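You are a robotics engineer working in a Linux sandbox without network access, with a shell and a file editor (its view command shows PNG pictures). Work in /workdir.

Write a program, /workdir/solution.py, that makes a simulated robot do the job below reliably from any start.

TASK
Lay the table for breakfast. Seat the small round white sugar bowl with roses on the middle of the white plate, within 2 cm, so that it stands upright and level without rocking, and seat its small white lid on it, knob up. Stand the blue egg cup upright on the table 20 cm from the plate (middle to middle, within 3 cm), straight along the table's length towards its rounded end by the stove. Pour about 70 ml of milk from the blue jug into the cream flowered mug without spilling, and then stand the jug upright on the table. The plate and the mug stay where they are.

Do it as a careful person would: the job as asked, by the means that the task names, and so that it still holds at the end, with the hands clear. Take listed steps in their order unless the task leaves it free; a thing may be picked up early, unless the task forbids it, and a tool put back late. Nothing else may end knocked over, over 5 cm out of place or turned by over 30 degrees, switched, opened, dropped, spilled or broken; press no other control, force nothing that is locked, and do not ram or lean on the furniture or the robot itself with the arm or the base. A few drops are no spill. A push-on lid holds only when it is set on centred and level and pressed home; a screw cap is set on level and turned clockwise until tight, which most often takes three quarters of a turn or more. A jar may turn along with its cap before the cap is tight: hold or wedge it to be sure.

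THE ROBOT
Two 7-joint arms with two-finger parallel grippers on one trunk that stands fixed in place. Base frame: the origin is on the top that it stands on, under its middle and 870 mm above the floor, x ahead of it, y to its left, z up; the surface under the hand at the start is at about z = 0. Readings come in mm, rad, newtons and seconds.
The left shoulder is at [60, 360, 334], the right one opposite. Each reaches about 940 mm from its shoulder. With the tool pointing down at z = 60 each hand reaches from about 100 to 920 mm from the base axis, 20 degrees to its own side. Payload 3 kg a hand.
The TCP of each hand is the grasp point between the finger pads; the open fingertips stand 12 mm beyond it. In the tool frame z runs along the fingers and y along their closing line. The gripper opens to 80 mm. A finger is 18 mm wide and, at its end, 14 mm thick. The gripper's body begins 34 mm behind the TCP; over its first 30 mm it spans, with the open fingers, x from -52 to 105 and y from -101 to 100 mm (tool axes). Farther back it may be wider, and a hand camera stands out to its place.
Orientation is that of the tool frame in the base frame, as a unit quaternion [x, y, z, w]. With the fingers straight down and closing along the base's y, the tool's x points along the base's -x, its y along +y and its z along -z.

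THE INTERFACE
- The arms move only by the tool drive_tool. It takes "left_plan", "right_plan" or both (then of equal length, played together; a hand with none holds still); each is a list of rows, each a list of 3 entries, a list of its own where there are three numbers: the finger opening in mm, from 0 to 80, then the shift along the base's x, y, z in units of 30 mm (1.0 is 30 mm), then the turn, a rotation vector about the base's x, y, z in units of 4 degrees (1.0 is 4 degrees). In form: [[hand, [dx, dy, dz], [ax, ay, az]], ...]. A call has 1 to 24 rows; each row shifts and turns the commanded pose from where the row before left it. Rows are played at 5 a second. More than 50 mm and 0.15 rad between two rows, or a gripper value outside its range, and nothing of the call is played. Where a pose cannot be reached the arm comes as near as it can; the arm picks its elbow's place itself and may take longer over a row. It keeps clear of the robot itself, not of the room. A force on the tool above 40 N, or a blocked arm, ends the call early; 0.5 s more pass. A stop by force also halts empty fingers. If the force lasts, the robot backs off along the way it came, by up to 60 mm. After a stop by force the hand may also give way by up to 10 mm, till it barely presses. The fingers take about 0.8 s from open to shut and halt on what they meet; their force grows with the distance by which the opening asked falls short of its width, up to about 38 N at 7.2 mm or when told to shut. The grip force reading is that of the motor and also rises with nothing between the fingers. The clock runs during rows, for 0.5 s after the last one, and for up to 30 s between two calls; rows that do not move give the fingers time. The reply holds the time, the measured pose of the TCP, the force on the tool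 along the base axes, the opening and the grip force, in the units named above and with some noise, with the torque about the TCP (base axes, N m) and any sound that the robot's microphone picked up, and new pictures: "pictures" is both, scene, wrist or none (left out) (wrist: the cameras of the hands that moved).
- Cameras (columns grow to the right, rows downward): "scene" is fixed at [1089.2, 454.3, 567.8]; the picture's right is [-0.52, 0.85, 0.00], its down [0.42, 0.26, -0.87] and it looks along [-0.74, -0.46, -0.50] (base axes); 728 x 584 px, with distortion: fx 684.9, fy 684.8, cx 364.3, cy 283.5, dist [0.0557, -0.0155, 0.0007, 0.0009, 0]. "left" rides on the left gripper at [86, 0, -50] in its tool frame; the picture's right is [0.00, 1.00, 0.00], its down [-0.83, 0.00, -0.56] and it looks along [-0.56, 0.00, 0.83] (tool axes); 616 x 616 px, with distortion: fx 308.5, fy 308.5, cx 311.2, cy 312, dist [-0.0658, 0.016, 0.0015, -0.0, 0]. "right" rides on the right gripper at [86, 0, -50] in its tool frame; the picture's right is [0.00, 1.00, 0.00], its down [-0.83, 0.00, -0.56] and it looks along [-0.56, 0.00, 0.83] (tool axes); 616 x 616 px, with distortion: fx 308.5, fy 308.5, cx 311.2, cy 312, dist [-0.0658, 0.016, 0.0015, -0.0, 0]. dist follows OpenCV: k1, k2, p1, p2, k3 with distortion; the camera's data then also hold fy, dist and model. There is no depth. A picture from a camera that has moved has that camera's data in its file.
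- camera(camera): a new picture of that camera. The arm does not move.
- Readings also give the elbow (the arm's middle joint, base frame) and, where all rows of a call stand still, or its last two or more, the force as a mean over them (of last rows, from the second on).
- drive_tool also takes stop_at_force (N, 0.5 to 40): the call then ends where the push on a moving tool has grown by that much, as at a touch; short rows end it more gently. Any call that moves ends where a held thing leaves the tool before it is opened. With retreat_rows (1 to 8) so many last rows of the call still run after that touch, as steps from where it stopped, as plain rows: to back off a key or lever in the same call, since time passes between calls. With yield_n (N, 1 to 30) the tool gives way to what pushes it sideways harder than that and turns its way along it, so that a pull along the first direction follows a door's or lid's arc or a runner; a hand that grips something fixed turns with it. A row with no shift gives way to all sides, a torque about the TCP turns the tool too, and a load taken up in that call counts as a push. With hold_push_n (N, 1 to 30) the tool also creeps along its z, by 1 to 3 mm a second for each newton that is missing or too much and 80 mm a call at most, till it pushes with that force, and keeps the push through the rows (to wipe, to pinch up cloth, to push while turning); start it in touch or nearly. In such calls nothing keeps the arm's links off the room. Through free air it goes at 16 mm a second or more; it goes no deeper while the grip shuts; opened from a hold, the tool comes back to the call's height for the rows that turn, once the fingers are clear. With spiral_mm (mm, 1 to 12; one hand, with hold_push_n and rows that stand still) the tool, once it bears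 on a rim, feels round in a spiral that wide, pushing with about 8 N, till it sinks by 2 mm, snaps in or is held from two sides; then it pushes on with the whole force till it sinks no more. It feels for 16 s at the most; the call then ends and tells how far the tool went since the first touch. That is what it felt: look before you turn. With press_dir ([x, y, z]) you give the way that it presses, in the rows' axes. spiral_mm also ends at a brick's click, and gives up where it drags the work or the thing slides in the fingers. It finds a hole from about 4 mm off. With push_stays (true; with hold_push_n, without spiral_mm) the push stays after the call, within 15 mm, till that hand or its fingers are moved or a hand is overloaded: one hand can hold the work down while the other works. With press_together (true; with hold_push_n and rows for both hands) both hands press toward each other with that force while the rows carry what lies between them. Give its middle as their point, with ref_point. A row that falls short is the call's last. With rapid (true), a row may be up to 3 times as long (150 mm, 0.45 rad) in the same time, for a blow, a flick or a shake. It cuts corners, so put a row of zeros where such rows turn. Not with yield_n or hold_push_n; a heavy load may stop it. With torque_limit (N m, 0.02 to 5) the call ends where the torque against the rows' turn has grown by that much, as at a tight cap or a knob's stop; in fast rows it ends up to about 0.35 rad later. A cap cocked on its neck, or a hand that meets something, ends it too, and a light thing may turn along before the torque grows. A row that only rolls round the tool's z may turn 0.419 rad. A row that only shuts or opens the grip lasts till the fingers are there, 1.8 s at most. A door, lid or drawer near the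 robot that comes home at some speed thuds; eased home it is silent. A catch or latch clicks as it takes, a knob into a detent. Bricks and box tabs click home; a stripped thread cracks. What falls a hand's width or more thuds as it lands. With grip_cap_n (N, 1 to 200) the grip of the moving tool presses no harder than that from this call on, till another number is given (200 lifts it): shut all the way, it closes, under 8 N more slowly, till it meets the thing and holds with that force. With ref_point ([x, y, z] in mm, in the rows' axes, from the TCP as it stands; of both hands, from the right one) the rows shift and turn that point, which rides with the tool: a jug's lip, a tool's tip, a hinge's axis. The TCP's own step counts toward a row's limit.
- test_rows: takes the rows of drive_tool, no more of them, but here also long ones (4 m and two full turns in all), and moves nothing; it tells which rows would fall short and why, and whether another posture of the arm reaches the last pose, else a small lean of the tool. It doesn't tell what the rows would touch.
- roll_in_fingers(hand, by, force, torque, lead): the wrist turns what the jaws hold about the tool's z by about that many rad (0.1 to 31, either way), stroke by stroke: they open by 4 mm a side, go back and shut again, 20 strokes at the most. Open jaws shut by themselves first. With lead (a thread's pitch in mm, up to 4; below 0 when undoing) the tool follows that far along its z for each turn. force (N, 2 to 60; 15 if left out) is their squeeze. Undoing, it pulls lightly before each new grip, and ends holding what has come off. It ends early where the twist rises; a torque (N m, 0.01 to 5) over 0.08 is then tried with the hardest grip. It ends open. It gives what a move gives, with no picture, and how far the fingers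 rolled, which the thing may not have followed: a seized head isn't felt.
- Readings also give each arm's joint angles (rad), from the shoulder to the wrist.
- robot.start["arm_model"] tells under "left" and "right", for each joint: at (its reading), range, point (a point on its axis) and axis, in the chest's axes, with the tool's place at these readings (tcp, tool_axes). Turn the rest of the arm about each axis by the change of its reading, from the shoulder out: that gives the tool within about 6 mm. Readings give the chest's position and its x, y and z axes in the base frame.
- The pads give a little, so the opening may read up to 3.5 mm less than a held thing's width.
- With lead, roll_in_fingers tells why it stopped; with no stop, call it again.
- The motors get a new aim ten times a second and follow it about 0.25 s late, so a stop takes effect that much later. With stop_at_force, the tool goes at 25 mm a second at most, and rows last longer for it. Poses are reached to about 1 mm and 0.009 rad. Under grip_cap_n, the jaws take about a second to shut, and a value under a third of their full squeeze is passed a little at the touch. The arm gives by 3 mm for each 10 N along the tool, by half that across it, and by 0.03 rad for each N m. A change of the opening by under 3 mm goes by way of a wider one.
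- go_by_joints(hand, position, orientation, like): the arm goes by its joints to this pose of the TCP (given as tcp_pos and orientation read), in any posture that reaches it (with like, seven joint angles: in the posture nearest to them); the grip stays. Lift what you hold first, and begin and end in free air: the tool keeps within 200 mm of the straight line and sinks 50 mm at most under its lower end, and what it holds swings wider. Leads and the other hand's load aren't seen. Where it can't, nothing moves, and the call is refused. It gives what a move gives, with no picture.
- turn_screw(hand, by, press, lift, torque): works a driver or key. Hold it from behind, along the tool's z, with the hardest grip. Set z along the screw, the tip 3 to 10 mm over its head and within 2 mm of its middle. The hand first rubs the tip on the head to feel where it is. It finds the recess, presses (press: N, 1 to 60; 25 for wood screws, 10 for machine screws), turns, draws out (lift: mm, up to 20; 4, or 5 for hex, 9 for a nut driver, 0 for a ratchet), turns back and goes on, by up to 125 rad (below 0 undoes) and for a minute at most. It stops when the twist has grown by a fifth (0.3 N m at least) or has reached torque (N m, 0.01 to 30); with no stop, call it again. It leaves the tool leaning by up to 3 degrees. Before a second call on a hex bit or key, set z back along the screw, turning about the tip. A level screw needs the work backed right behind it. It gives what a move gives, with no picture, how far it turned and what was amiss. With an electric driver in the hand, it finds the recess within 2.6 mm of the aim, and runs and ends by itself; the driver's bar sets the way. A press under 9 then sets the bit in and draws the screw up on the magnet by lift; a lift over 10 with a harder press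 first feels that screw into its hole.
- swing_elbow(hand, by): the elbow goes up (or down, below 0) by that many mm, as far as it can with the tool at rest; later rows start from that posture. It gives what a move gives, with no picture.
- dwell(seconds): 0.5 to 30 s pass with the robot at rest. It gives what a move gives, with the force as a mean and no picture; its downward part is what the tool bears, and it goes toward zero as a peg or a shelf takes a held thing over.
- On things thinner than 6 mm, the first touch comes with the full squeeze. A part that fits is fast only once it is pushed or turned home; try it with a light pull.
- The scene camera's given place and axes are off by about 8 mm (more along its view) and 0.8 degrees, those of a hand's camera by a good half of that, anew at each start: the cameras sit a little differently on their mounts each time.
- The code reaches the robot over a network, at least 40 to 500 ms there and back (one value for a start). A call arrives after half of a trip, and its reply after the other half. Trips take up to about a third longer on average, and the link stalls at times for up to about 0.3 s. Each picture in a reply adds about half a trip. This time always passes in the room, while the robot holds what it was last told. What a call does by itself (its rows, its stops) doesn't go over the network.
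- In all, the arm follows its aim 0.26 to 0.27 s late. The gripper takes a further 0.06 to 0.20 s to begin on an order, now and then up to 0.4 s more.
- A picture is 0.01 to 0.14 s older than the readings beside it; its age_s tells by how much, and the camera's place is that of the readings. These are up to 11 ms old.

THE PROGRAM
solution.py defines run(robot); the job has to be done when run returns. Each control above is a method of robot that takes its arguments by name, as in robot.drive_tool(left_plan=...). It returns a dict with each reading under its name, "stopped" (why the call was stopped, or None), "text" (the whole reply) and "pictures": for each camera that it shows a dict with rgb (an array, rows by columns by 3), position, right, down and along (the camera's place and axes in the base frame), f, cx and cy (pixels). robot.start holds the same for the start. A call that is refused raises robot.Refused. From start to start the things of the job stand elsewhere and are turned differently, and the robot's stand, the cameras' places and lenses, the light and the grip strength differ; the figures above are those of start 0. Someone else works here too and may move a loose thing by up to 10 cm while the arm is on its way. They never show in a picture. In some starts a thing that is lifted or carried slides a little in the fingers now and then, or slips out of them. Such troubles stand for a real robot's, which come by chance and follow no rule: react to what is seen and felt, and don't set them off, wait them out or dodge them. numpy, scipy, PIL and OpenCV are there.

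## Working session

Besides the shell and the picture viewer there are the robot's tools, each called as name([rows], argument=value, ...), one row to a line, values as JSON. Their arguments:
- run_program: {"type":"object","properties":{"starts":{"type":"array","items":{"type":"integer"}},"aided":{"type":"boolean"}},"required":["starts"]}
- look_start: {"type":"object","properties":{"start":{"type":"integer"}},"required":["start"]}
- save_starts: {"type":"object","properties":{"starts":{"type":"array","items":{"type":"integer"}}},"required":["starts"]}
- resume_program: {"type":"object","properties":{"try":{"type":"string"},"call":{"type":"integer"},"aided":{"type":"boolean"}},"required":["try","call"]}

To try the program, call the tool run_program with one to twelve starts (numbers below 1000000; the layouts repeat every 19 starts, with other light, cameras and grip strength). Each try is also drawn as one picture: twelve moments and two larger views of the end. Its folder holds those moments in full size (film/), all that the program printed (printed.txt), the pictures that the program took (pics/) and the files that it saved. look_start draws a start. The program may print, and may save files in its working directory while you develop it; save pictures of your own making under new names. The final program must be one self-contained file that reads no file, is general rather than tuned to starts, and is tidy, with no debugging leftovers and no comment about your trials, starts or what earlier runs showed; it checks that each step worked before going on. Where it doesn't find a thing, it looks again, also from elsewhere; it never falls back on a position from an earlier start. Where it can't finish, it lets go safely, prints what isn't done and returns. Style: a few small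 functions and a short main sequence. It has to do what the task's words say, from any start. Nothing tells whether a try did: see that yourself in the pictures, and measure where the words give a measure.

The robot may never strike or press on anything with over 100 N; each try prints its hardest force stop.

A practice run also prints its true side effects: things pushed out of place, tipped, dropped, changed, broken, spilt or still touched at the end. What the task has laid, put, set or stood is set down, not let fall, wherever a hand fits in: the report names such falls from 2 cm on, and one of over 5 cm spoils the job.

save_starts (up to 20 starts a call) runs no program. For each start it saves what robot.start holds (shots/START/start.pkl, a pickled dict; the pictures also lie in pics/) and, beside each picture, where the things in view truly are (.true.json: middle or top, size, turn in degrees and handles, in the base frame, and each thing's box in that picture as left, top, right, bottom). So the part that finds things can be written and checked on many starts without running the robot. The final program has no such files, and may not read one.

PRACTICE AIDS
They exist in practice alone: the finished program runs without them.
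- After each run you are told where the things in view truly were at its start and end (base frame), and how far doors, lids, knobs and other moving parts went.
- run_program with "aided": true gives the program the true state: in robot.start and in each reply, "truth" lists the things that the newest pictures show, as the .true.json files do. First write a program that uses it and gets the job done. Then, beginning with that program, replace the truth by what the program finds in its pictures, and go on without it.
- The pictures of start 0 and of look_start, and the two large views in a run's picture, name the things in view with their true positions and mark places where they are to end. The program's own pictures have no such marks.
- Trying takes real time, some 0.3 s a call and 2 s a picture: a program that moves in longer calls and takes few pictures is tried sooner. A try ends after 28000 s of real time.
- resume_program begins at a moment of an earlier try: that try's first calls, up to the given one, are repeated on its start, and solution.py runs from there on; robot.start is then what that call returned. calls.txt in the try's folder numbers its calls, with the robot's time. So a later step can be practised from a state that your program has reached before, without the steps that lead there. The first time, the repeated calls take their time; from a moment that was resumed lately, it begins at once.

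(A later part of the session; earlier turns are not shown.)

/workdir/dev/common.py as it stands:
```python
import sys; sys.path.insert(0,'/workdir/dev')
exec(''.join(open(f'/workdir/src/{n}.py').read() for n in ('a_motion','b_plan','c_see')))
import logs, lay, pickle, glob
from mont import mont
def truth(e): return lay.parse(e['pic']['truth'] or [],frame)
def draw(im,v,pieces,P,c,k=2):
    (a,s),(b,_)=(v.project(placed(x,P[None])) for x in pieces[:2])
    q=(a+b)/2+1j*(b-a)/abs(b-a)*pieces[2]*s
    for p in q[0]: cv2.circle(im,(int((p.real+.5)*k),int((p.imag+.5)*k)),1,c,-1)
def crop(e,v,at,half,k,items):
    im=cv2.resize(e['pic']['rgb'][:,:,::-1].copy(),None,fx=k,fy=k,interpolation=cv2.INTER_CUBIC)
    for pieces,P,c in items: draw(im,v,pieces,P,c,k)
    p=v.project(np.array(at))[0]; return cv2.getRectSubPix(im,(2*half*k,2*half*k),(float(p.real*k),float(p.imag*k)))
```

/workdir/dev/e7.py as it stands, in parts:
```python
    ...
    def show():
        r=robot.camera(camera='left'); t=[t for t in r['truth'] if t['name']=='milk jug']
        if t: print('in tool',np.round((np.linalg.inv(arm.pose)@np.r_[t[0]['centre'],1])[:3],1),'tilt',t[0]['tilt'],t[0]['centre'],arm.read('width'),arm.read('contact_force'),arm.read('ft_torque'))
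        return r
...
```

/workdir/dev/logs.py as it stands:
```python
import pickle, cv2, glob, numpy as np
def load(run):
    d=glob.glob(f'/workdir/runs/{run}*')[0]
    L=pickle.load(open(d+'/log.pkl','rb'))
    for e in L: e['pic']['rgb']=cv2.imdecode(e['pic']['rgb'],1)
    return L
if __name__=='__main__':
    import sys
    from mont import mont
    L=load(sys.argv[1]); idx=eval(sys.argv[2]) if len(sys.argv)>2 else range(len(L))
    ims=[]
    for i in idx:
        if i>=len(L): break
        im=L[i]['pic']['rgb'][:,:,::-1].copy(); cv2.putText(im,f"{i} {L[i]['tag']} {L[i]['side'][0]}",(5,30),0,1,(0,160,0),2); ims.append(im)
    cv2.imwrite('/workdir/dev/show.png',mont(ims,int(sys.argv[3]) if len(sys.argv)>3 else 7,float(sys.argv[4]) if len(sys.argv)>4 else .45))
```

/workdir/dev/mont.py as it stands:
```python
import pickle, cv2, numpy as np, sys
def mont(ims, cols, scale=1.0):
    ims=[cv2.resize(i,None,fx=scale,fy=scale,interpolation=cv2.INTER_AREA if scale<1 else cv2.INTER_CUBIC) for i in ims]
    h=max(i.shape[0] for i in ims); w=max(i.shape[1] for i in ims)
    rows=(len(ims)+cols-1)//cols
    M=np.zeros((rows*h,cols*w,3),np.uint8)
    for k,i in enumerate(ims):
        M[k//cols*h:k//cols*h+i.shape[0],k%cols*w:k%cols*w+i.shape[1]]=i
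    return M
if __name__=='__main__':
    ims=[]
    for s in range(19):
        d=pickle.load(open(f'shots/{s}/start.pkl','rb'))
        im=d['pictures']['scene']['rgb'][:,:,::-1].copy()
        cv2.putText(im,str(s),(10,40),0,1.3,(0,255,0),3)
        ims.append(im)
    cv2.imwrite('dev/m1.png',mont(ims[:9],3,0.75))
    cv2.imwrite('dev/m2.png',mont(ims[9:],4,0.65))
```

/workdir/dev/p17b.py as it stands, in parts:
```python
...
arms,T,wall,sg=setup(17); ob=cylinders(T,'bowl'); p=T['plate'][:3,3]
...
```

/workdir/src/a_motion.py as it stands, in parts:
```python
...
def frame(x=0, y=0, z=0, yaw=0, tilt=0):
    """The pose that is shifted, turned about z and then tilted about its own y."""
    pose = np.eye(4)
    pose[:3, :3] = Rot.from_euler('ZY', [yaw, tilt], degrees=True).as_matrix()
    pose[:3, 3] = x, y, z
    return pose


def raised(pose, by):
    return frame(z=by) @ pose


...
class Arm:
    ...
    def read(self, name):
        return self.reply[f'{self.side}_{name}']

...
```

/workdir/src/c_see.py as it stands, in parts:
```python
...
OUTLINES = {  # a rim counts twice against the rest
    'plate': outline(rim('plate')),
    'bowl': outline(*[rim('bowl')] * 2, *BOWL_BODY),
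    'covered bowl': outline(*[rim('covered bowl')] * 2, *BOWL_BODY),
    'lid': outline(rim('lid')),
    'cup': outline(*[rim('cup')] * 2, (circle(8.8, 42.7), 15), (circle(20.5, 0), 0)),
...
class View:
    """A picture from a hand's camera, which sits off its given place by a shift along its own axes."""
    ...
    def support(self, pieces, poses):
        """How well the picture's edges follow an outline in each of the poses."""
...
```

run_program(starts=[46,47,49,50,51,53,54,56], aided=true)

```text
start 46: the program ran to its end; ended at 532 s after 140 calls; force stops 0; side effects: none; picture: runs/032_start46/film.png
truly, at the start (base frame, mm): rose sugar bowl middle [445.0, 408.0, 39.0], turned -69.0 degrees; side plate top [465.0, -78.0, 6.0], turned 0.0 degrees; sugar bowl lid middle [301.0, -60.0, 21.0], turned -100.0 degrees; egg cup middle [205.0, -40.0, 31.0], turned -111.0 degrees; work table top [250.0, -110.0, 0.0], turned 0.0 degrees; milk jug middle [311.0, -420.0, 50.0], turned 16.0 degrees; flowered mug middle [305.0, -245.0, 32.0], turned 161.0 degrees; side plate middle [465.0, -78.0, 10.0], turned 0.0 degrees
truly, at the end (base frame, mm): rose sugar bowl middle [467.0, -79.0, 45.0], turned -73.0 degrees; sugar bowl lid middle [468.0, -78.0, 102.0], turned -150.0 degrees; egg cup middle [467.0, 123.0, 31.0], turned -111.0 degrees; work table top [250.0, -110.0, 0.0], turned 0.0 degrees; milk jug middle [311.0, -418.0, 50.0], turned 11.0 degrees; flowered mug middle [305.0, -245.0, 32.0], turned 161.0 degrees
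survey #0 t 24 plate err [-0.6 -1.1  0. ] | jug err [-1.1 -2.5  0. ] yaw -1 | cup err [ 0.  -0.4  0. ] | mug err [-0.1 -1.   0. ] yaw -2 | bowl err [-0.3  2.2  0. ] yaw -4 | lid err [-0.  -0.5  0. ]
plan 396 -> #0 bowl left score 0.94 lean -0 spin 180 heights [30 30 30 50 50 50 50] to [464. -79.  50.] t 58
   #6 look bowl score 0.62 moved [ 1.8 -0.7  0. ] 4 err [1.5 1.6 0. ] yaw 0
   grip 72.8 21.9 [-0.1, 0.1, 0.3] None
   #7 grasp_seen bowl score 0.64 moved [0.7 2.3 0. ] 0 err [1.3 2.  1.4] yaw 1
   #7 past plate share 0.41 score 0.58 moved [2.3 0.9] err [ 1.6 -0.1  0. ]
   contact 0.6
   #8 look bowl score 0.61 moved [1.4 1.2 0. ] 0 err [1. 2. 0.] yaw 1
plan 702 -> #0 lid left score 0.84 lean -0 spin -150 heights [ 92 114 114 114 114 114 114] to [468. -77. 114.] t 104
   #9 look lid score 0.91 moved [0.4 1.2 0. ] 0 err [0.4 0.7 0. ]
   grip 13.7 22.3 [-0.6, 0.4, -0.3] None
   #10 grasp_seen lid score 0.71 moved [-1.2 -0.5  0.9] 0 err [0.3 0.1 1.1]
   #10 past bowl share 1.00 score 0.89 moved [-1.1 -2. ] err [-0.1  0.   0. ] yaw 1
   contact 0.6
   #11 look lid score 0.80 moved [2. 1. 0.] 0 err [0.9 0.  0. ]
plan 774 -> #0 cup left score 0.94 lean -0 spin 180 heights [30 30 50 50 50 50 50] to [467. 122.  50.] t 146
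   #12 look cup score 0.80 moved [0.4 1.1 0. ] 0 err [0.5 0.6 0. ]
   grip 47.6 22.5 [-1.1, 0.3, -0.8] None
   contact -0.4
   #13 look cup score 0.83 moved [0.  1.7 0. ] 0 err [-0.4  0.6  0. ]
plan 7 -> #0 jug wall right score 0.16 lean 20 spin -51 heights [30 94 94 94 94 94 94] to [ 323. -205.   94.] t 180
   #14 look jug score 0.73 moved [0.3 2.4 0. ] 0 err [-0.8 -0.2  0. ] yaw -1
   grip 6.4 22.3 [-0.2, -0.2, -0.3] None
   #15 grasp_seen jug score 0.70 moved [0.9 1.3 0. ] -4 err [0.4 0.4 1.3] yaw -1
   #16 past mug share 0.72 score 0.90 moved [-0.5  0. ] err [-0.6 -1.   0. ] yaw -2
   #17 past mug share 0.67 score 0.76 moved [0.  1.1] err [-0.6  0.   0. ] yaw -2
   poured -11 tool tilt 40.4
   poured 1 tool tilt 43.9
   poured 20 tool tilt 47.8
   poured 21 tool tilt 51.8
   poured 55 tool tilt 55.4
   poured 55 tool tilt 57.3
   poured 69 tool tilt 58.9
   CHECK full 3.550 end 2.883 -> 68.8 ml
   contact 1.2
survey #18 t 529 plate err [-0.8 -1.3  0. ] | jug err [-2.3 -1.8  0. ] yaw 1 | cup err [-0.5  0.2  0. ] | mug err [-0.5 -2.5  0. ] yaw -2 | bowl err [ 0.8 -0.1  0. ] yaw -6 | lid err [-0.2 -1.1  0. ]
The table is laid.

start 47: the program ran to its end; ended at 523 s after 142 calls; force stops 0; side effects: none; picture: runs/032_start47/film.png
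truly, at the start (base frame, mm): rose sugar bowl middle [230.0, -595.0, 39.0], turned 16.0 degrees; side plate top [294.0, -339.0, 6.0], turned -180.0 degrees; sugar bowl lid middle [549.0, -503.0, 21.0], turned 122.0 degrees; egg cup middle [412.0, -76.0, 31.0], turned -78.0 degrees; work table top [250.0, -190.0, 0.0], turned -180.0 degrees; milk jug middle [176.0, 63.0, 50.0], turned 15.0 degrees; flowered mug middle [549.0, -35.0, 32.0], turned 113.0 degrees
truly, at the end (base frame, mm): rose sugar bowl middle [296.0, -338.0, 45.0], turned 25.0 degrees; side plate top [294.0, -339.0, 6.0], turned -180.0 degrees; sugar bowl lid middle [296.0, -338.0, 102.0], turned 123.0 degrees; egg cup middle [297.0, -539.0, 31.0], turned 42.0 degrees; work table top [250.0, -190.0, 0.0], turned -180.0 degrees; milk jug middle [171.0, 72.0, 50.0], turned 9.0 degrees; flowered mug middle [549.0, -35.0, 32.0], turned 113.0 degrees
survey #0 t 25 plate err [ 2.  -0.7  0. ] | jug err [0.9 0.8 0. ] yaw -0 | cup err [3.2 0.4 0. ] | mug err [ 2.6 -0.7  0. ] yaw 0 | bowl err [ 0.7 -1.3  0. ] yaw 8 | lid err [ 2.5 -4.4  0. ]
plan 149 -> #0 bowl right score 0.51 lean 33 spin 180 heights [30 30 50 50 50 50 50] to [ 296. -340.   50.] t 56
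   #6 look bowl score 0.77 moved [-0.5  1.8  0. ] -8 err [0.2 0.5 0. ] yaw -0
   grip 74.0 24.7 [0.5, 0.1, -0.6] None
   #7 grasp_seen bowl score 0.67 moved [-1.6 -1.1  0.5] 0 err [-0.8 -0.5  3.9] yaw -1
   #7 past plate share 0.60 score 0.93 moved [0.  2.1] err [2.  1.5 0. ]
   contact 2.0
   #8 look bowl score 0.75 moved [ 0.2 -0.7  0. ] 0 err [ 0.3 -0.2  0. ] yaw -0
plan 235 -> #0 lid right score 0.52 lean 33 spin 180 heights [ 30  30  50 114 114 114 114] to [ 296. -338.  114.] t 95
   #9 look lid score 0.92 moved [-1.8  4.4  0. ] 0 err [0.7 0.  0. ]
   grip 14.6 24.4 [-0.9, 0.0, 0.0] None
   #10 grasp_seen lid score 0.71 moved [ 0.2  0.  -1.2] 0 err [ 0.5  0.3 -0.2]
   #10 past bowl share 0.73 score 0.94 moved [0.8 0.6] err [1.1 0.3 0. ] yaw -0
   contact -0.4
   #11 look lid score 0.83 moved [-0.4  0.   0. ] 0 err [0.7 0.3 0. ]
plan 374 -> #0 cup right score 0.72 lean -15 spin 180 heights [30 30 30 50 50 50 50] to [ 296. -538.   50.] t 134
   #12 look cup score 0.81 moved [-1.7 -0.6  0. ] 0 err [ 1.5 -0.1  0. ]
   grip 47.3 25.0 [-0.8, -0.6, -0.3] None
   contact -0.6
   #13 look cup score 0.81 moved [ 1.1 -0.4  0. ] 0 err [0.2 1.1 0. ]
plan 20 -> #0 jug wall left score 0.78 lean 20 spin -51 heights [30 30 30 90 94 94 94] to [605. -42.  94.] t 173
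   #14 look jug score 0.76 moved [-0.8 -1.3  0. ] 1 err [ 0.1 -0.5  0. ] yaw 1
   grip 6.1 24.9 [-1.0, 0.6, 1.9] None
   #15 grasp_seen jug score 0.68 moved [-0.   1.1 -0.4] -2 err [-0.3 -0.1  1.7] yaw -2
   #16 past mug share 0.75 score 0.71 moved [-4.1  1. ] err [-1.5  0.3  0. ] yaw 0
   #17 past mug share 0.64 score 0.87 moved [2.1 1.1] err [0.6 1.4 0. ] yaw 0
   poured 20 tool tilt 40.9
   poured -2 tool tilt 44.6
   poured 13 tool tilt 48.3
   poured 15 tool tilt 52.3
   poured 43 tool tilt 55.8
   poured 65 tool tilt 59.4
   poured 69 tool tilt 60.2
   CHECK full 3.615 end 2.967 -> 60.5 ml
   contact 7.1
survey #18 t 520 plate err [ 1.9 -0.4  0. ] | jug err [1.4 1.6 0. ] yaw 0 | cup err [-0.3 -1.4  0. ] | mug err [3.  0.1 0. ] yaw 0 | bowl err [1.6 0.5 0. ] yaw -11 | lid err [1.6 0.5 0. ]
The table is laid.

start 49: the program ran to its end; ended at 636 s after 166 calls; force stops 0; side effects: none; picture: runs/032_start49/film.png
truly, at the start (base frame, mm): rose sugar bowl middle [277.0, 82.0, 39.0], turned -40.0 degrees; side plate top [321.0, 367.0, 6.0], turned 180.0 degrees; sugar bowl lid middle [417.0, -224.0, 21.0], turned -3.0 degrees; egg cup middle [507.0, 151.0, 31.0], turned -159.0 degrees; milk jug middle [298.0, 657.0, 50.0], turned -156.0 degrees; flowered mug middle [478.0, 559.0, 32.0], turned -139.0 degrees; side plate middle [321.0, 367.0, 10.0], turned 180.0 degrees
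truly, at the end (base frame, mm): rose sugar bowl middle [323.0, 369.0, 45.0], turned 23.0 degrees; sugar bowl lid middle [323.0, 369.0, 102.0], turned -30.0 degrees; egg cup middle [320.0, 167.0, 31.0], turned -160.0 degrees; work table top [250.0, 60.0, 0.0], turned 180.0 degrees; milk jug middle [302.0, 660.0, 50.0], turned -162.0 degrees; flowered mug middle [478.0, 559.0, 32.0], turned -139.0 degrees
tback: the bowl is not where it was.
survey #7 t 75 plate err [-2.7 -2.3  0. ] | jug err [-0.1 -1.3  0. ] yaw 1 | cup err [-0.3  0.6  0. ] | bowl err [-1.   0.9  0. ] yaw 2 | mug err [-0.9 -3.7  0. ] yaw -2 | lid err [0.3 0.7 0. ]
plan 514 -> #2 bowl right score 0.89 lean -0 spin 180 heights [50 50 50 50 50 50 50] to [318. 365.  50.] t 102
   #13 look bowl score 0.67 moved [ 1.4 -0.5  0. ] -2 err [0.3 0.4 0. ] yaw 0
   grip 72.8 23.5 [0.3, 0.0, 0.8] None
   #14 grasp_seen bowl score 0.62 moved [ 0.7 -0.7  0.2] 0 err [-0.1 -1.1  1.3] yaw -0
   #14 past plate share 0.55 score 0.93 moved [3.2 3.2] err [0.5 0.9 0. ]
   contact 1.2
   #15 look bowl score 0.61 moved [1.4 0.5 0. ] 0 err [-0.1 -0.7  0. ] yaw 0
plan 720 -> #5 lid right score 0.91 lean -0 spin -30 heights [ 30  30  30  30 114 114 114] to [323. 368. 114.] t 145
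   #16 look lid score 0.93 moved [-0.2 -1.2  0. ] 0 err [ 0.1 -0.6  0. ]
   grip 3.4 24.1 [-0.2, 0.5, -0.5] None
   #17 grasp_seen lid score 0.62 moved [ 2.  -2.3  0.3] 0 err [ 0.6 -1.4  1.1]
   #17 past bowl share 0.44 score 0.79 moved [1.  1.6] err [0.9 0.9 0. ] yaw 0
   contact 0.7
   #18 look lid score 0.80 moved [-0.2 -1.6  0. ] 0 err [ 0.7 -0.7  0. ]
plan 894 -> #2 cup right score 0.96 lean -0 spin -120 heights [30 30 30 30 30 30 30] to [322. 168.  30.] t 188
   #19 look cup score 0.81 moved [ 0.6 -0.2  0. ] 0 err [0.3 0.4 0. ]
   grip 47.9 23.3 [0.5, 0.2, -0.9] None
   contact -0.4
   #20 look cup score 0.82 moved [-1.3 -1.1  0. ] 0 err [ 0.3 -0.2  0. ]
plan 6 -> #0 jug wall left score 0.74 lean 20 spin -51 heights [30 30 30 94 94 94 94] to [448. 584.  94.] t 219
   #21 look jug score 0.73 moved [3.4 1.8 0. ] 0 err [3.3 0.6 0. ] yaw 1
   grip 6.2 29.8 [1.2, 0.2, 0.9] None
   #22 grasp_seen jug score 0.66 moved [ 3.1 -0.4  3.2] -7 err [ 2.6 -0.1  3.5] yaw 1
   #23 past mug share 0.71 score 0.98 moved [2.8 1.4] err [ 1.9 -2.3  0. ] yaw -2
   #24 past mug share 0.49 score 0.98 moved [-1.   0.7] err [ 0.8 -1.7  0. ] yaw -2
   poured -0 tool tilt 39.7
   poured -7 tool tilt 43.2
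   poured 8 tool tilt 47.2
   poured 16 tool tilt 50.5
   poured 47 tool tilt 54.8
   poured 58 tool tilt 57.8
   poured 67 tool tilt 59.5
   poured 66 tool tilt 60.0
   poured 72 tool tilt 61.2
   CHECK full 3.560 end 2.790 -> 78.0 ml
   contact -1.8
survey #25 t 634 plate err [-2.2 -2.4  0. ] | jug err [ 2.  -3.3  0. ] yaw 0 | cup err [-0.2  0.3  0. ] | mug err [-1.  -3.8  0. ] yaw -2 | bowl err [-1.3 -1.4  0. ] yaw -2 | lid err [-1.3 -1.4  0. ]
The table is laid.

start 50: the program ran to its end; ended at 635 s after 206 calls; force stops 0; side effects: none; picture: runs/032_start50/film.png
truly, at the start (base frame, mm): rose sugar bowl middle [503.0, -465.0, 39.0], turned 173.0 degrees; side plate top [236.0, -31.0, 6.0], turned -180.0 degrees; sugar bowl lid middle [517.0, -345.0, 21.0], turned 71.0 degrees; egg cup middle [434.0, -117.0, 31.0], turned 83.0 degrees; work table top [200.0, -40.0, 0.0], turned -180.0 degrees; milk jug middle [283.0, 427.0, 50.0], turned 114.0 degrees; flowered mug middle [486.0, 105.0, 32.0], turned -151.0 degrees
truly, at the end (base frame, mm): rose sugar bowl middle [237.0, -30.0, 45.0], turned 160.0 degrees; sugar bowl lid middle [235.0, -30.0, 102.0], turned 67.0 degrees; egg cup middle [234.0, -230.0, 31.0], turned 75.0 degrees; work table top [200.0, -40.0, 0.0], turned -180.0 degrees; milk jug middle [353.0, 332.0, 50.0], turned 151.0 degrees; flowered mug middle [486.0, 105.0, 32.0], turned -151.0 degrees
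lan 693 -> #39 cup left score 0.85 lean 15 spin -120 heights [50 50 50 50 50 50 50] to [ 233. -229.   50.] t 200
   #19 look cup score 0.75 moved [ 1.6 -4.1  0. ] 0 err [0.3 0.4 0. ]
   grip 46.6 25.9 [0.1, 0.1, 0.0] None
   contact 0.0
   #20 look cup score 0.79 moved [ 1.8 -0.7  0. ] 0 err [0.7 0.2 0. ]
plan 0 -> None
plan 169 -> #1 jug right score 1.63 lean -15 spin -0 heights [30 30 30 30 30 30 30] to [360. 320.  30.] t 252
   #21 look jug score 0.58 moved [-0.5  1.6  0. ] 35 err [ 0.2 -1.3  0. ] yaw 34
plan 174 -> #1 jug right score 1.66 lean -15 spin -0 heights [30 30 30 30 30 30 30] to [360. 320.  30.] t 273
   #22 look jug score 0.67 moved [ 1.4 -1.9  0. ] -34 err [ 1.6 -3.2  0. ] yaw 0
plan 169 -> #0 jug right score 1.64 lean -15 spin -0 heights [30 30 30 30 30 30 30] to [360. 320.  30.] t 294
   #23 look jug score 0.53 moved [-1.2  2.1  0. ] 4 err [ 0.5 -1.1  0. ] yaw 4
   grip 61.0 26.1 [2.2, 0.1, -0.3] None
   contact -0.5
   #24 look jug score 0.56 moved [ 0.9 -0.9  0. ] -36 err [-0.  -0.6  0. ] yaw -33
plan 12 -> #2 jug wall right score 0.77 lean 20 spin 51 heights [30 30 30 94 94 94 94] to [494. 161.  94.] t 333
   #25 look jug score 0.67 moved [-1.   0.3  0. ] 32 err [-1.1 -0.3  0. ] yaw -1
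   STOP it fell short at [348. 352. 143.] aim [335. 354. 210.] t 335.0 F [-1.1, 0.2, 0.2] w 23.9 q [0.852, 1.052, 0.698, 1.127, -1.005, 1.271, -1.22] ['right hand out of reach, approached as far as the arm can: row 2 (row 2: the arm would meet the other arm; short by 15.0 mm and 0.0 rad)', "right joints allow a turn about the tool's z of: [0.0, -2.443]"]
plan 6 -> #1 jug wall right score 0.77 lean 20 spin 51 heights [30 30 30 94 94 94 94] to [470. 150.  94.] t 354
   #26 look jug score 0.77 moved [1.6 0.3 0. ] -0 err [ 0.5 -0.1  0. ] yaw -1
   grip 6.5 26.1 [-0.9, 1.6, 0.3] None
   #27 grasp_seen jug score 0.74 moved [0.4 0.2 1.7] 2 err [-0.6 -0.1  1.6] yaw -1
   #28 past mug share 0.70 score 0.65 moved [ 2.8 -3.1] err [ 1.3 -3.1  0. ] yaw 2
   #29 past mug share 0.55 score 0.79 moved [-1.6  3.4] err [-0.3  0.4  0. ] yaw 2
   poured 1 tool tilt 40.9
   poured 8 tool tilt 44.8
   poured 2 tool tilt 48.2
   poured 28 tool tilt 52.3
   poured 27 tool tilt 55.8
   poured 70 tool tilt 59.9
   CHECK full 3.585 end 2.880 -> 69.1 ml
   contact 1.2
survey #30 t 632 plate err [-3.1  1.9  0. ] | jug err [-0.6 -1.2  0. ] yaw -0 | cup err [-2.1  3.9  0. ] | mug err [-1.4  0.3  0. ] yaw 2 | bowl err [-4.2  2.8 -0. ] yaw 4 | lid err [-2.2  2.8  0. ]
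The table is laid.

start 51: the program ran to its end; ended at 580 s after 164 calls; force stops 0; side effects: none; picture: runs/032_start51/film.png
truly, at the start (base frame, mm): rose sugar bowl middle [224.0, -146.0, 39.0], turned 110.0 degrees; side plate top [142.0, 155.0, 6.0], turned -180.0 degrees; sugar bowl lid middle [417.0, -189.0, 21.0], turned 71.0 degrees; egg cup middle [343.0, 76.0, 31.0], turned 46.0 degrees; work table top [250.0, 60.0, 0.0], turned -180.0 degrees; milk jug middle [283.0, 602.0, 50.0], turned 105.0 degrees; flowered mug middle [372.0, 410.0, 32.0], turned -49.0 degrees
truly, at the end (base frame, mm): rose sugar bowl middle [138.0, 152.0, 45.0], turned 44.0 degrees; sugar bowl lid middle [140.0, 151.0, 102.0], turned 78.0 degrees; egg cup middle [139.0, -44.0, 31.0], turned 46.0 degrees; work table top [250.0, 60.0, 0.0], turned -180.0 degrees; milk jug middle [281.0, 602.0, 50.0], turned 102.0 degrees; flowered mug middle [372.0, 410.0, 32.0], turned -49.0 degrees
  0. ] yaw 1
   grip 76.4 24.3 [-1.1, -1.0, 2.7] None
   #7 grasp_seen bowl score 0.59 moved [ 0.8  1.3 -2.6] -0 err [ 1.7  0.9 -0.5] yaw 1
   #7 past plate share 0.27 score 0.85 moved [ 1.7 -2. ] err [-2.  -0.1  0. ]
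   contact -0.1
   #8 look bowl score 0.64 moved [-1.7 -2.1  0. ] -4 err [0.2 0.7 0. ] yaw -3
plan 610 -> #0 lid right score 0.81 lean -15 spin -90 heights [ 30  30  30  92 114 114 114] to [138. 153. 114.] t 109
   #9 look lid score 0.10 moved [ 5.1 20.2  0. ] 0 err [93.7 11.7  0. ]
Setback: the lid is not where it was.
survey #10 t 132 plate err [-3.7  1.8  0. ] | jug err [-1.5  0.8  0. ] yaw -2 | cup err [-3.6  0.3  0. ] | mug err [-1.7  0.5  0. ] yaw -1 | bowl err [-3.4  2.7 -0. ] yaw -0 | lid err [-1.   1.7  0. ]
plan 526 -> #9 lid right score 0.75 lean 15 spin 150 heights [ 30  30  92  92 114 114 114] to [135. 155. 114.] t 154
   #16 look lid score 0.93 moved [ 2.  -0.9  0. ] 0 err [0.9 0.8 0. ]
   grip 15.8 24.0 [0.6, 0.5, -0.4] None
   #17 grasp_seen lid score 0.69 moved [0.2 0.  0.7] 0 err [-0.3  0.1  1.1]
   #17 past bowl share 0.91 score 0.78 moved [ 4.  -3.5] err [ 0.6 -0.8 -0. ] yaw -0
   contact 0.5
   #18 look lid score 0.90 moved [1.3 0.2 0. ] 0 err [-0.1  0.4  0. ]
plan 819 -> #1 cup left score 0.86 lean -15 spin -30 heights [30 50 50 50 50 50 50] to [138. -43.  50.] t 200
   #19 look cup score 0.84 moved [2.  0.4 0. ] 0 err [-1.6  0.7  0. ]
   grip 47.1 24.5 [0.9, 0.4, -0.8] None
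   contact 0.5
   #20 look cup score 0.82 moved [-0.8 -0.8  0. ] 0 err [-1.5  0.   0. ]
plan 12 -> #2 jug wall left score 0.62 lean 20 spin -51 heights [30 30 30 30 30 30 30] to [347. 621.  30.] t 235
   #21 look jug score 0.73 moved [ 1.3 -1.3  0. ] 0 err [-0.1 -0.5  0. ] yaw -2
   grip 6.0 24.3 [-0.4, 0.3, -0.3] None
   #22 grasp_seen jug score 0.70 moved [-1.9 -0.2  1.1] -3 err [-0.7 -0.   1.9] yaw -2
   #23 past mug HIDDEN
   #24 past mug share 0.28 score 0.91 moved [ 1.3 -0.5] err [-0.4 -0.   0. ] yaw -1
   #25 past mug share 0.52 score 0.92 moved [0.3 0.3] err [-0.1  0.2  0. ] yaw -1
   poured -1 tool tilt 40.6
   poured 1 tool tilt 44.1
   poured 12 tool tilt 48.6
   poured 26 tool tilt 51.4
   poured 58 tool tilt 55.8
   poured 53 tool tilt 57.3
   poured 72 tool tilt 59.6
   CHECK full 3.545 end 2.867 -> 70.4 ml
   contact 1.0
survey #26 t 577 plate err [-4.1  1.7  0. ] | jug err [-0.3  0.7  0. ] yaw 1 | cup err [-0.9  1.3  0. ] | mug err [-0.3  0.4  0. ] yaw -2 | bowl err [-2.5  1.3  0. ] yaw 2 | lid err [-4.5  2.3  0. ]
The table is laid.

start 53: the program ran to its end; ended at 603 s after 152 calls; force stops 0; side effects: none; picture: runs/032_start53/film.png
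truly, at the start (base frame, mm): rose sugar bowl middle [511.0, 414.0, 39.0], turned 88.0 degrees; side plate top [408.0, 2.0, 6.0], turned 0.0 degrees; sugar bowl lid middle [333.0, 335.0, 21.0], turned 107.0 degrees; egg cup middle [256.0, 135.0, 31.0], turned 64.0 degrees; work table top [250.0, 90.0, 0.0], turned 0.0 degrees; milk jug middle [403.0, -385.0, 50.0], turned -6.0 degrees; flowered mug middle [183.0, -5.0, 32.0], turned 36.0 degrees; side plate middle [408.0, 2.0, 10.0], turned 0.0 degrees
truly, at the end (base frame, mm): rose sugar bowl middle [408.0, 0.0, 45.0], turned 88.0 degrees; side plate top [408.0, 2.0, 6.0], turned 0.0 degrees; sugar bowl lid middle [407.0, 0.0, 102.0], turned 108.0 degrees; egg cup middle [408.0, 200.0, 31.0], turned 64.0 degrees; work table top [250.0, 90.0, 0.0], turned 0.0 degrees; milk jug middle [402.0, -382.0, 50.0], turned -7.0 degrees; flowered mug middle [183.0, -5.0, 32.0], turned 36.0 degrees
survey #0 t 24 plate err [-0.1  2.5  0. ] | jug err [-3.9  2.4  0. ] yaw 0 | cup err [-0.4  2.9  0. ] | mug err [0.5 3.2 0. ] yaw 0 | bowl err [0.9 2.5 0. ] yaw 0 | lid err [1.2 4.2 0. ]
plan 348 -> #0 bowl left score 0.94 lean -0 spin -0 heights [30 30 30 50 50 50 50] to [408.   5.  50.] t 59
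   #6 look bowl score 0.77 moved [-1.2 -1.4  0. ] 0 err [-0.3  1.1  0. ] yaw 0
   grip 72.5 22.2 [-0.4, 0.6, 0.1] None
   #7 grasp_seen bowl score 0.80 moved [-0.9 -1.8 -1.1] 0 err [-0.7  0.   0.2] yaw -0
   #7 past plate share 0.42 score 0.73 moved [-0.2 -4.7] err [-0.3 -2.2  0. ]
   contact 0.1
   #8 look bowl score 0.78 moved [-0.2 -0.2  0. ] 0 err [ 0.5 -0.5  0. ] yaw 0
plan 552 -> #0 lid right score 0.89 lean -0 spin 180 heights [ 30  30  50 114 114 114 114] to [407.  -0. 114.] t 104
   #9 look lid score 0.92 moved [-1.6 -4.1  0. ] 0 err [-0.5  0.1  0. ]
   grip 15.6 24.4 [-0.3, -0.6, 0.8] None
   #10 grasp_seen lid score 0.65 moved [-0.9 -0.2 -0.6] 0 err [-0.8  0.1 -0.1]
   #10 past bowl share 1.00 score 0.87 moved [-1.1  0.7] err [-0.6  0.2  0. ] yaw 0
   contact -0.2
   #11 look lid score 0.87 moved [0.8 0.  0. ] 0 err [0.2 0.2 0. ]
plan 714 -> #0 cup right score 0.94 lean -0 spin 180 heights [30 50 50 50 50 50 30] to [408. 200.  30.] t 146
   #12 look cup score 0.81 moved [-0.8 -2.5  0. ] 0 err [-1.2  0.4  0. ]
   grip 48.1 24.0 [0.4, -0.4, 0.7] None
   contact 0.1
   #13 look cup score 0.83 moved [-0.4  0.8  0. ] 0 err [-0.7  0.6  0. ]
plan 12 -> #0 jug wall right score 0.62 lean 20 spin -51 heights [30 30 30 30 94 94 94] to [160.  33.  94.] t 176
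   #14 look jug score 0.72 moved [ 3.7 -2.9  0. ] 0 err [-0.3 -0.5  0. ] yaw 0
   grip 6.4 28.3 [-0.3, -0.6, -0.2] None
   #15 grasp_seen jug score 0.65 moved [-0.6 -1.5 -2.9] -2 err [-0.8 -2.7 -0.7] yaw -1
   #16 past mug share 0.70 score 0.89 moved [-0.5 -2.7] err [-0.   0.5  0. ] yaw 0
   #17 past mug share 0.48 score 0.76 moved [-0.7  2.1] err [-0.7  2.7  0. ] yaw 0
   poured -2 tool tilt 41.3
   poured -4 tool tilt 44.8
   poured 5 tool tilt 47.9
   poured 26 tool tilt 52.2
   poured 64 tool tilt 56.2
   poured 65 tool tilt 56.9
   poured 68 tool tilt 57.6
   poured 64 tool tilt 57.9
   poured 72 tool tilt 59.3
   CHECK full 3.595 end 2.870 -> 70.1 ml
   contact 1.9
survey #18 t 600 plate err [-0.5  2.4  0. ] | jug err [-3.4  3.2  0. ] yaw -2 | cup err [0.1 2.2 0. ] | mug err [0.1 3.4 0. ] yaw 0 | bowl err [-0.9  2.7 -0. ] yaw -4 | lid err [0.1 2.7 0. ]
The table is laid.

start 54: the program ran to its end; ended at 593 s after 148 calls; force stops 0; side effects: none; picture: runs/032_start54/film.png
truly, at the start (base frame, mm): rose sugar bowl middle [366.0, -626.0, 39.0], turned -79.0 degrees; side plate top [279.0, -115.0, 6.0], turned -180.0 degrees; sugar bowl lid middle [348.0, -440.0, 21.0], turned 164.0 degrees; egg cup middle [464.0, -263.0, 31.0], turned -5.0 degrees; work table top [250.0, -190.0, 0.0], turned -180.0 degrees; milk jug middle [199.0, 193.0, 50.0], turned 34.0 degrees; flowered mug middle [558.0, 110.0, 32.0], turned 68.0 degrees
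truly, at the end (base frame, mm): rose sugar bowl middle [278.0, -111.0, 45.0], turned -83.0 degrees; side plate top [279.0, -115.0, 6.0], turned -180.0 degrees; sugar bowl lid middle [279.0, -112.0, 102.0], turned 180.0 degrees; egg cup middle [280.0, -312.0, 31.0], turned -5.0 degrees; work table top [250.0, -190.0, 0.0], turned -180.0 degrees; milk jug middle [196.0, 196.0, 50.0], turned 32.0 degrees; flowered mug middle [558.0, 110.0, 32.0], turned 68.0 degrees
survey #0 t 26 plate err [-0.4 -2.8  0. ] | jug err [-2.7 -0.9  0. ] yaw -0 | cup err [ 1.1 -0.2  0. ] | mug err [-1.4 -3.2  0. ] yaw -2 | bowl err [ 3.1 -2.8  0. ] yaw -4 | lid err [ 3.3 -1.9  0. ]
plan 324 -> #0 bowl right score 0.75 lean 15 spin -0 heights [30 72 72 92 92 92 50] to [ 279. -118.   50.] t 60
   #6 look bowl score 0.84 moved [-2.8  3.3  0. ] 3 err [0.3 0.5 0. ] yaw -0
   grip 73.8 22.2 [-0.1, 0.5, -0.1] None
   #7 grasp_seen bowl score 0.60 moved [ 0.   2.6 -0.7] 0 err [0.2 1.5 6.8] yaw 0 TILT 7
   #7 past plate share 0.61 score 0.81 moved [0.2 5.5] err [-0.1  2.7  0. ]
   contact 4.8
   #8 look bowl score 0.82 moved [-0.5  1.5  0. ] 0 err [0.4 0.1 0. ] yaw 1
plan 402 -> #0 lid right score 0.73 lean 15 spin 180 heights [ 30  92  92  92 114 114 114] to [ 278. -111.  114.] t 108
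   #9 look lid score 0.88 moved [-2.5  2.1  0. ] 0 err [0.8 0.2 0. ]
   grip 3.4 21.9 [-0.5, -0.1, 2.9] None
   #10 grasp_seen lid score 0.69 moved [-0.9  0.  -0.5] 0 err [ 0.8 -0.1 -0.3]
   #10 past bowl share 0.85 score 0.89 moved [ 0.3 -1. ] err [ 0.6 -0.9  0. ] yaw 1
   contact -0.3
   #11 look lid score 0.80 moved [ 1.  -0.2  0. ] 0 err [ 0.7 -0.1  0. ]
plan 588 -> #0 cup left score 0.96 lean -0 spin 180 heights [30 30 30 30 30 30 30] to [ 279. -312.   30.] t 155
   #12 look cup score 0.82 moved [-2.2 -0.2  0. ] 0 err [-1.2 -0.4  0. ]
   grip 48.1 21.3 [0.1, 0.3, 0.8] None
   contact -0.6
   #13 look cup score 0.81 moved [ 0.2 -0.2  0. ] 0 err [-0.9 -0.6  0. ]
plan 6 -> #0 jug wall right score 0.17 lean 20 spin -51 heights [30 30 30 94 94 94 94] to [595.  79.  94.] t 192
   #14 look jug score 0.73 moved [2.3 1.3 0. ] 0 err [-0.3  0.4  0. ] yaw -0
   grip 6.4 32.0 [-0.4, -0.4, 0.9] None
   #15 grasp_seen jug score 0.66 moved [ 0.2  1.5 -0.2] -2 err [0.9 0.5 2.3] yaw -1
   #16 past mug share 0.72 score 0.85 moved [1.4 2.9] err [ 0.  -0.3  0. ] yaw -2
   #17 past mug share 0.57 score 0.77 moved [2.6 0.7] err [2.6 0.4 0. ] yaw -2
   poured 12 tool tilt 41.1
   poured -11 tool tilt 44.9
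   poured 10 tool tilt 48.4
   poured 18 tool tilt 52.4
   poured 56 tool tilt 56.1
   poured 66 tool tilt 58.0
   poured 63 tool tilt 58.3
   poured 71 tool tilt 59.7
   CHECK full 3.550 end 2.853 -> 71.7 ml
   contact 2.3
survey #18 t 590 plate err [-0.2 -2.8  0. ] | jug err [-2.9 -1.   0. ] yaw -1 | cup err [ 0.2 -2.3  0. ] | bowl err [ 0.7 -3.7  0. ] yaw 5 | lid err [-0.3 -2.7  0. ] | mug err [-1.1 -2.8  0. ] yaw 0
The table is laid.

start 56: the program ran to its end; ended at 580 s after 147 calls; force stops 0; side effects: none; picture: runs/032_start56/film.png
truly, at the start (base frame, mm): rose sugar bowl middle [289.0, -272.0, 39.0], turned 141.0 degrees; side plate top [328.0, -68.0, 6.0], turned -180.0 degrees; sugar bowl lid middle [447.0, -340.0, 21.0], turned 103.0 degrees; egg cup middle [485.0, 103.0, 31.0], turned 125.0 degrees; milk jug middle [358.0, 431.0, 50.0], turned -33.0 degrees; flowered mug middle [287.0, 119.0, 32.0], turned 131.0 degrees
truly, at the end (base frame, mm): rose sugar bowl middle [329.0, -68.0, 45.0], turned 137.0 degrees; sugar bowl lid middle [329.0, -68.0, 102.0], turned 102.0 degrees; egg cup middle [328.0, -266.0, 31.0], turned 125.0 degrees; work table top [250.0, 10.0, 0.0], turned -180.0 degrees; milk jug middle [357.0, 429.0, 50.0], turned -37.0 degrees; flowered mug middle [287.0, 119.0, 32.0], turned 131.0 degrees
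survey #0 t 25 plate err [-0.6  0.2  0. ] | jug err [-2.5  2.2  0. ] yaw -0 | cup err [-2.3  0.8  0. ] | mug err [-3.1  2.6  0. ] yaw 1 | bowl err [-1.2  0.3  0. ] yaw -4 | lid err [-2.7  0.3  0. ]
plan 468 -> #0 bowl left score 0.93 lean -0 spin 180 heights [50 50 50 50 50 50 50] to [327. -68.  50.] t 58
   #6 look bowl score 0.62 moved [ 0.4 -0.2  0. ] -4 err [-0.8  0.1  0. ] yaw -8
   grip 74.7 23.3 [0.3, -0.3, 0.4] None
   #7 grasp_seen bowl score 0.66 moved [ 0. -1.  0.] 6 err [-1.4 -0.5  1. ] yaw -0
   #7 past plate share 0.39 score 0.97 moved [-0.2  0.2] err [-0.8  0.4  0. ]
   contact 0.8
   #8 look bowl score 0.61 moved [ 1.3 -0.7  0. ] -4 err [-0.4 -0.2  0. ] yaw -3
plan 654 -> #0 lid left score 0.88 lean -0 spin 180 heights [ 30  30  50 114 114 114 114] to [329. -68. 114.] t 102
   #9 look lid score 0.83 moved [ 2.6 -0.2  0. ] 0 err [-0.1  0.1  0. ]
   grip 15.7 24.1 [0.0, 0.5, 0.6] None
   #10 grasp_seen lid score 0.55 moved [0.1 0.  0.3] 0 err [ 0.6 -0.5  0.3]
   #10 past bowl share 1.00 score 0.95 moved [0.2 0.4] err [-0.2  0.2  0. ] yaw -3
   contact -1.0
   #11 look lid score 0.85 moved [-1.   0.4  0. ] 0 err [-1.2  0.6  0. ]
plan 836 -> #0 cup left score 0.88 lean -0 spin 180 heights [30 30 30 50 50 50 50] to [ 327. -268.   50.] t 145
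   #12 look cup score 0.82 moved [ 1.9 -1.4  0. ] 0 err [-0.5 -0.6  0. ]
   grip 48.1 24.6 [0.3, -0.1, 0.6] None
   contact 0.0
   #13 look cup score 0.82 moved [0.6 0.6 0. ] 0 err [-0.1 -1.   0. ]
plan 12 -> #0 jug wall left score 0.67 lean 20 spin 51 heights [ 30  30  30  30  94  94 114] to [282.  62. 114.] t 184
   #14 look jug score 0.76 moved [ 3.6 -2.1  0. ] -1 err [1.1 0.2 0. ] yaw -1
   grip 6.7 34.2 [-1.0, 1.7, 0.5] None
   #15 grasp_seen jug score 0.65 moved [ 0.  -0.6  0.6] -4 err [ 0.6 -0.5  0.9] yaw -0
   #16 past mug share 0.68 score 0.92 moved [ 2.6 -1.6] err [-0.5  1.   0. ] yaw 1
   #17 past mug share 0.42 score 0.80 moved [-1.7 -3.8] err [-2.2 -2.8  0. ] yaw 1
   poured -17 tool tilt 42.7
   poured -4 tool tilt 46.4
   poured 5 tool tilt 50.2
   poured 10 tool tilt 54.2
   poured 42 tool tilt 57.7
   poured 63 tool tilt 61.4
   poured 65 tool tilt 62.4
   poured 72 tool tilt 62.9
   CHECK full 3.550 end 2.827 -> 74.4 ml
   contact -1.0
survey #18 t 577 plate err [-0.4  1.   0. ] | jug err [-3.5  1.   0. ] yaw 1 | cup err [-0.4  1.5  0. ] | mug err [-3.2  2.4  0. ] yaw 1 | bowl err [0.7 1.4 0. ] yaw 0 | lid err [0.7 1.4 0. ]
The table is laid.
```

```bash
cd /workdir; head -c 2300 runs/032_start50/printed.txt | cut -c1-200; cat > dev/t7.py <<'E'
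exec(open('/workdir/dev/common.py').read())
L=logs.load('032_start50'); ims=[]
for i in (21,22,23,24,25):
    e=L[i]; v=View(e['pic'],e['shift']); T=truth(e); k,g,P,s=e['fits'][0]
    ims.append(crop(e,v,raised(T['jug'],50)[:3,3],140,2,[(OUTLINES['jug'],T['jug'],(0,200,0)),(OUTLINES['jug'],P,(0,0,255))]))
    Q=T['jug'].copy(); Q[:3,3]=P[:3,3]
    print(i,np.round(v.support(OUTLINES['jug'],np.array([Q@frame(yaw=y) for y in range(-45,46,3)]))*100).astype(int))
L=logs.load('032_start46'); e=L[7]; v=View(e['pic'],e['shift']); T=truth(e)
im=e['pic']['rgb'][:,:,::-1].copy(); draw(im,v,OUTLINES['plate'],T['plate'],(0,200,0),1); ims.append(cv2.resize(im,(560,560)))
cv2.imwrite('dev/show.png',mont(ims,3,0.9))
E
python dev/t7.py
```

```text
survey #0 t 23 plate err [-3.1  1.7  0. ] | jug err [ 0.8 -3.2  0. ] yaw -0 | cup err [-1.4  4.2  0. ] | mug err [-1.4 -0.9  0. ] yaw -3 | bowl err [-3.6  4.8  0. ] yaw -14 | lid err [-2.2  1.2  0. ]
plan 346 -> #0 bowl right score 0.84 lean 15 spin 180 heights [72 72 72 72 50 50 50] to [233. -29.  50.] t 55
   #6 look bowl score 0.65 moved [ 2.6 -4.9  0. ] 14 err [-1.  -0.1  0. ] yaw 0
   grip 73.4 25.6 [-0.1, -0.1, 0.8] None
   #7 grasp_seen bowl score 0.65 moved [-2.2  0.2 -0.4] -1 err [-2.3  0.6  1.1] yaw -1
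   #7 past plate share 0.55 score 0.96 moved [ 0.7 -0.4] err [-2.4  1.2  0. ]
   contact 0.8
   #8 look bowl score 0.62 moved [ 1.7 -0.2  0. ] -2 err [-1.8  0.   0. ] yaw -2
plan 546 -> #0 lid right score 0.83 lean -0 spin 180 heights [ 30  30  30  92  92 114 114] to [235. -30. 114.] t 98
   #9 look lid score 0.89 moved [ 0.6 -0.8  0. ] 0 err [-1.5  0.4  0. ]
   grip 15.5 25.9 [1.4, 0.5, 0.2] None
   #10 grasp_seen lid score 0.56 moved [ 0.5 -0.  -1.1] 0 err [-0.3  0.5  0. ]
   #10 past bowl share 1.00 score 0.88 moved [-0.9 -0.4] err [-2.7 -0.4  0. ] yaw -2
   contact -0.8
   #11 look lid score 0.85 moved [-1.4  0.2  0. ] 0 err [-2.1 -0.2  0. ]
plan 721 -> #0 cup left score 0.93 lean -0 spin 180 heights [30 50 50 50 50 50 50] to [ 234. -230.   50.] t 142
   #12 look cup score 0.83 moved [ 1.9 -4.1  0. ] 0 err [0.6 0.1 0. ]
   grip 48.0 25.8 [0.4, 0.1, -0.2] None
   STOP stopped in row 10 (left hand): the held thing left the tool; the commanded pose is now the measured one at [ 327. -175.  100.] aim [ 234. -230.  100.] t 152.6 F [-1.1, -1.2, -0.8] w 0.1 q [0.5
Setback: the left arm stopped: stopped in row 10 (left hand): the held thing left the tool; the commanded pose is now the measured one.
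survey #13 t 175 plate err [-3.1  1.9  0. ] | jug err [ 0.6 -2.9  0. ] yaw -0 | cup err [-1.3  4.4  0. ] | mug err [-1.6 -0.   0. ] yaw 2 | bowl err [-3.9  3.4  0. ] yaw 4 | lid err [-1.9  3.4  0. ]
plan 693 -> #39 cup left score 0.85 lean 15 spin -120 heights [50 50 50 50 50 50 50] to [ 233. -229.   50.] t 200
   #19 look cup score 0.75 moved [ 
21 [46 50 51 52 54 50 49 45 45 44 43 44 42 40 44 50 50 49 49 49 47 47 48 54
 51 54 56 54 50 53 54]
22 [42 43 46 44 44 44 43 42 44 50 50 53 56 58 58 67 58 56 49 51 47 45 41 41
 37 39 33 38 37 39 37]
23 [46 49 51 54 53 51 50 46 47 48 47 44 45 47 46 52 53 49 48 50 47 48 49 51
 52 53 54 53 49 51 50]
24 [51 49 53 56 56 54 50 47 47 45 46 47 45 47 50 48 50 49 48 47 47 49 48 46
 49 53 55 52 50 47 49]
25 [42 38 42 39 41 38 40 40 42 41 42 50 49 55 57 64 56 58 53 51 53 50 39 44
 40 44 43 51 36 40 41]
```

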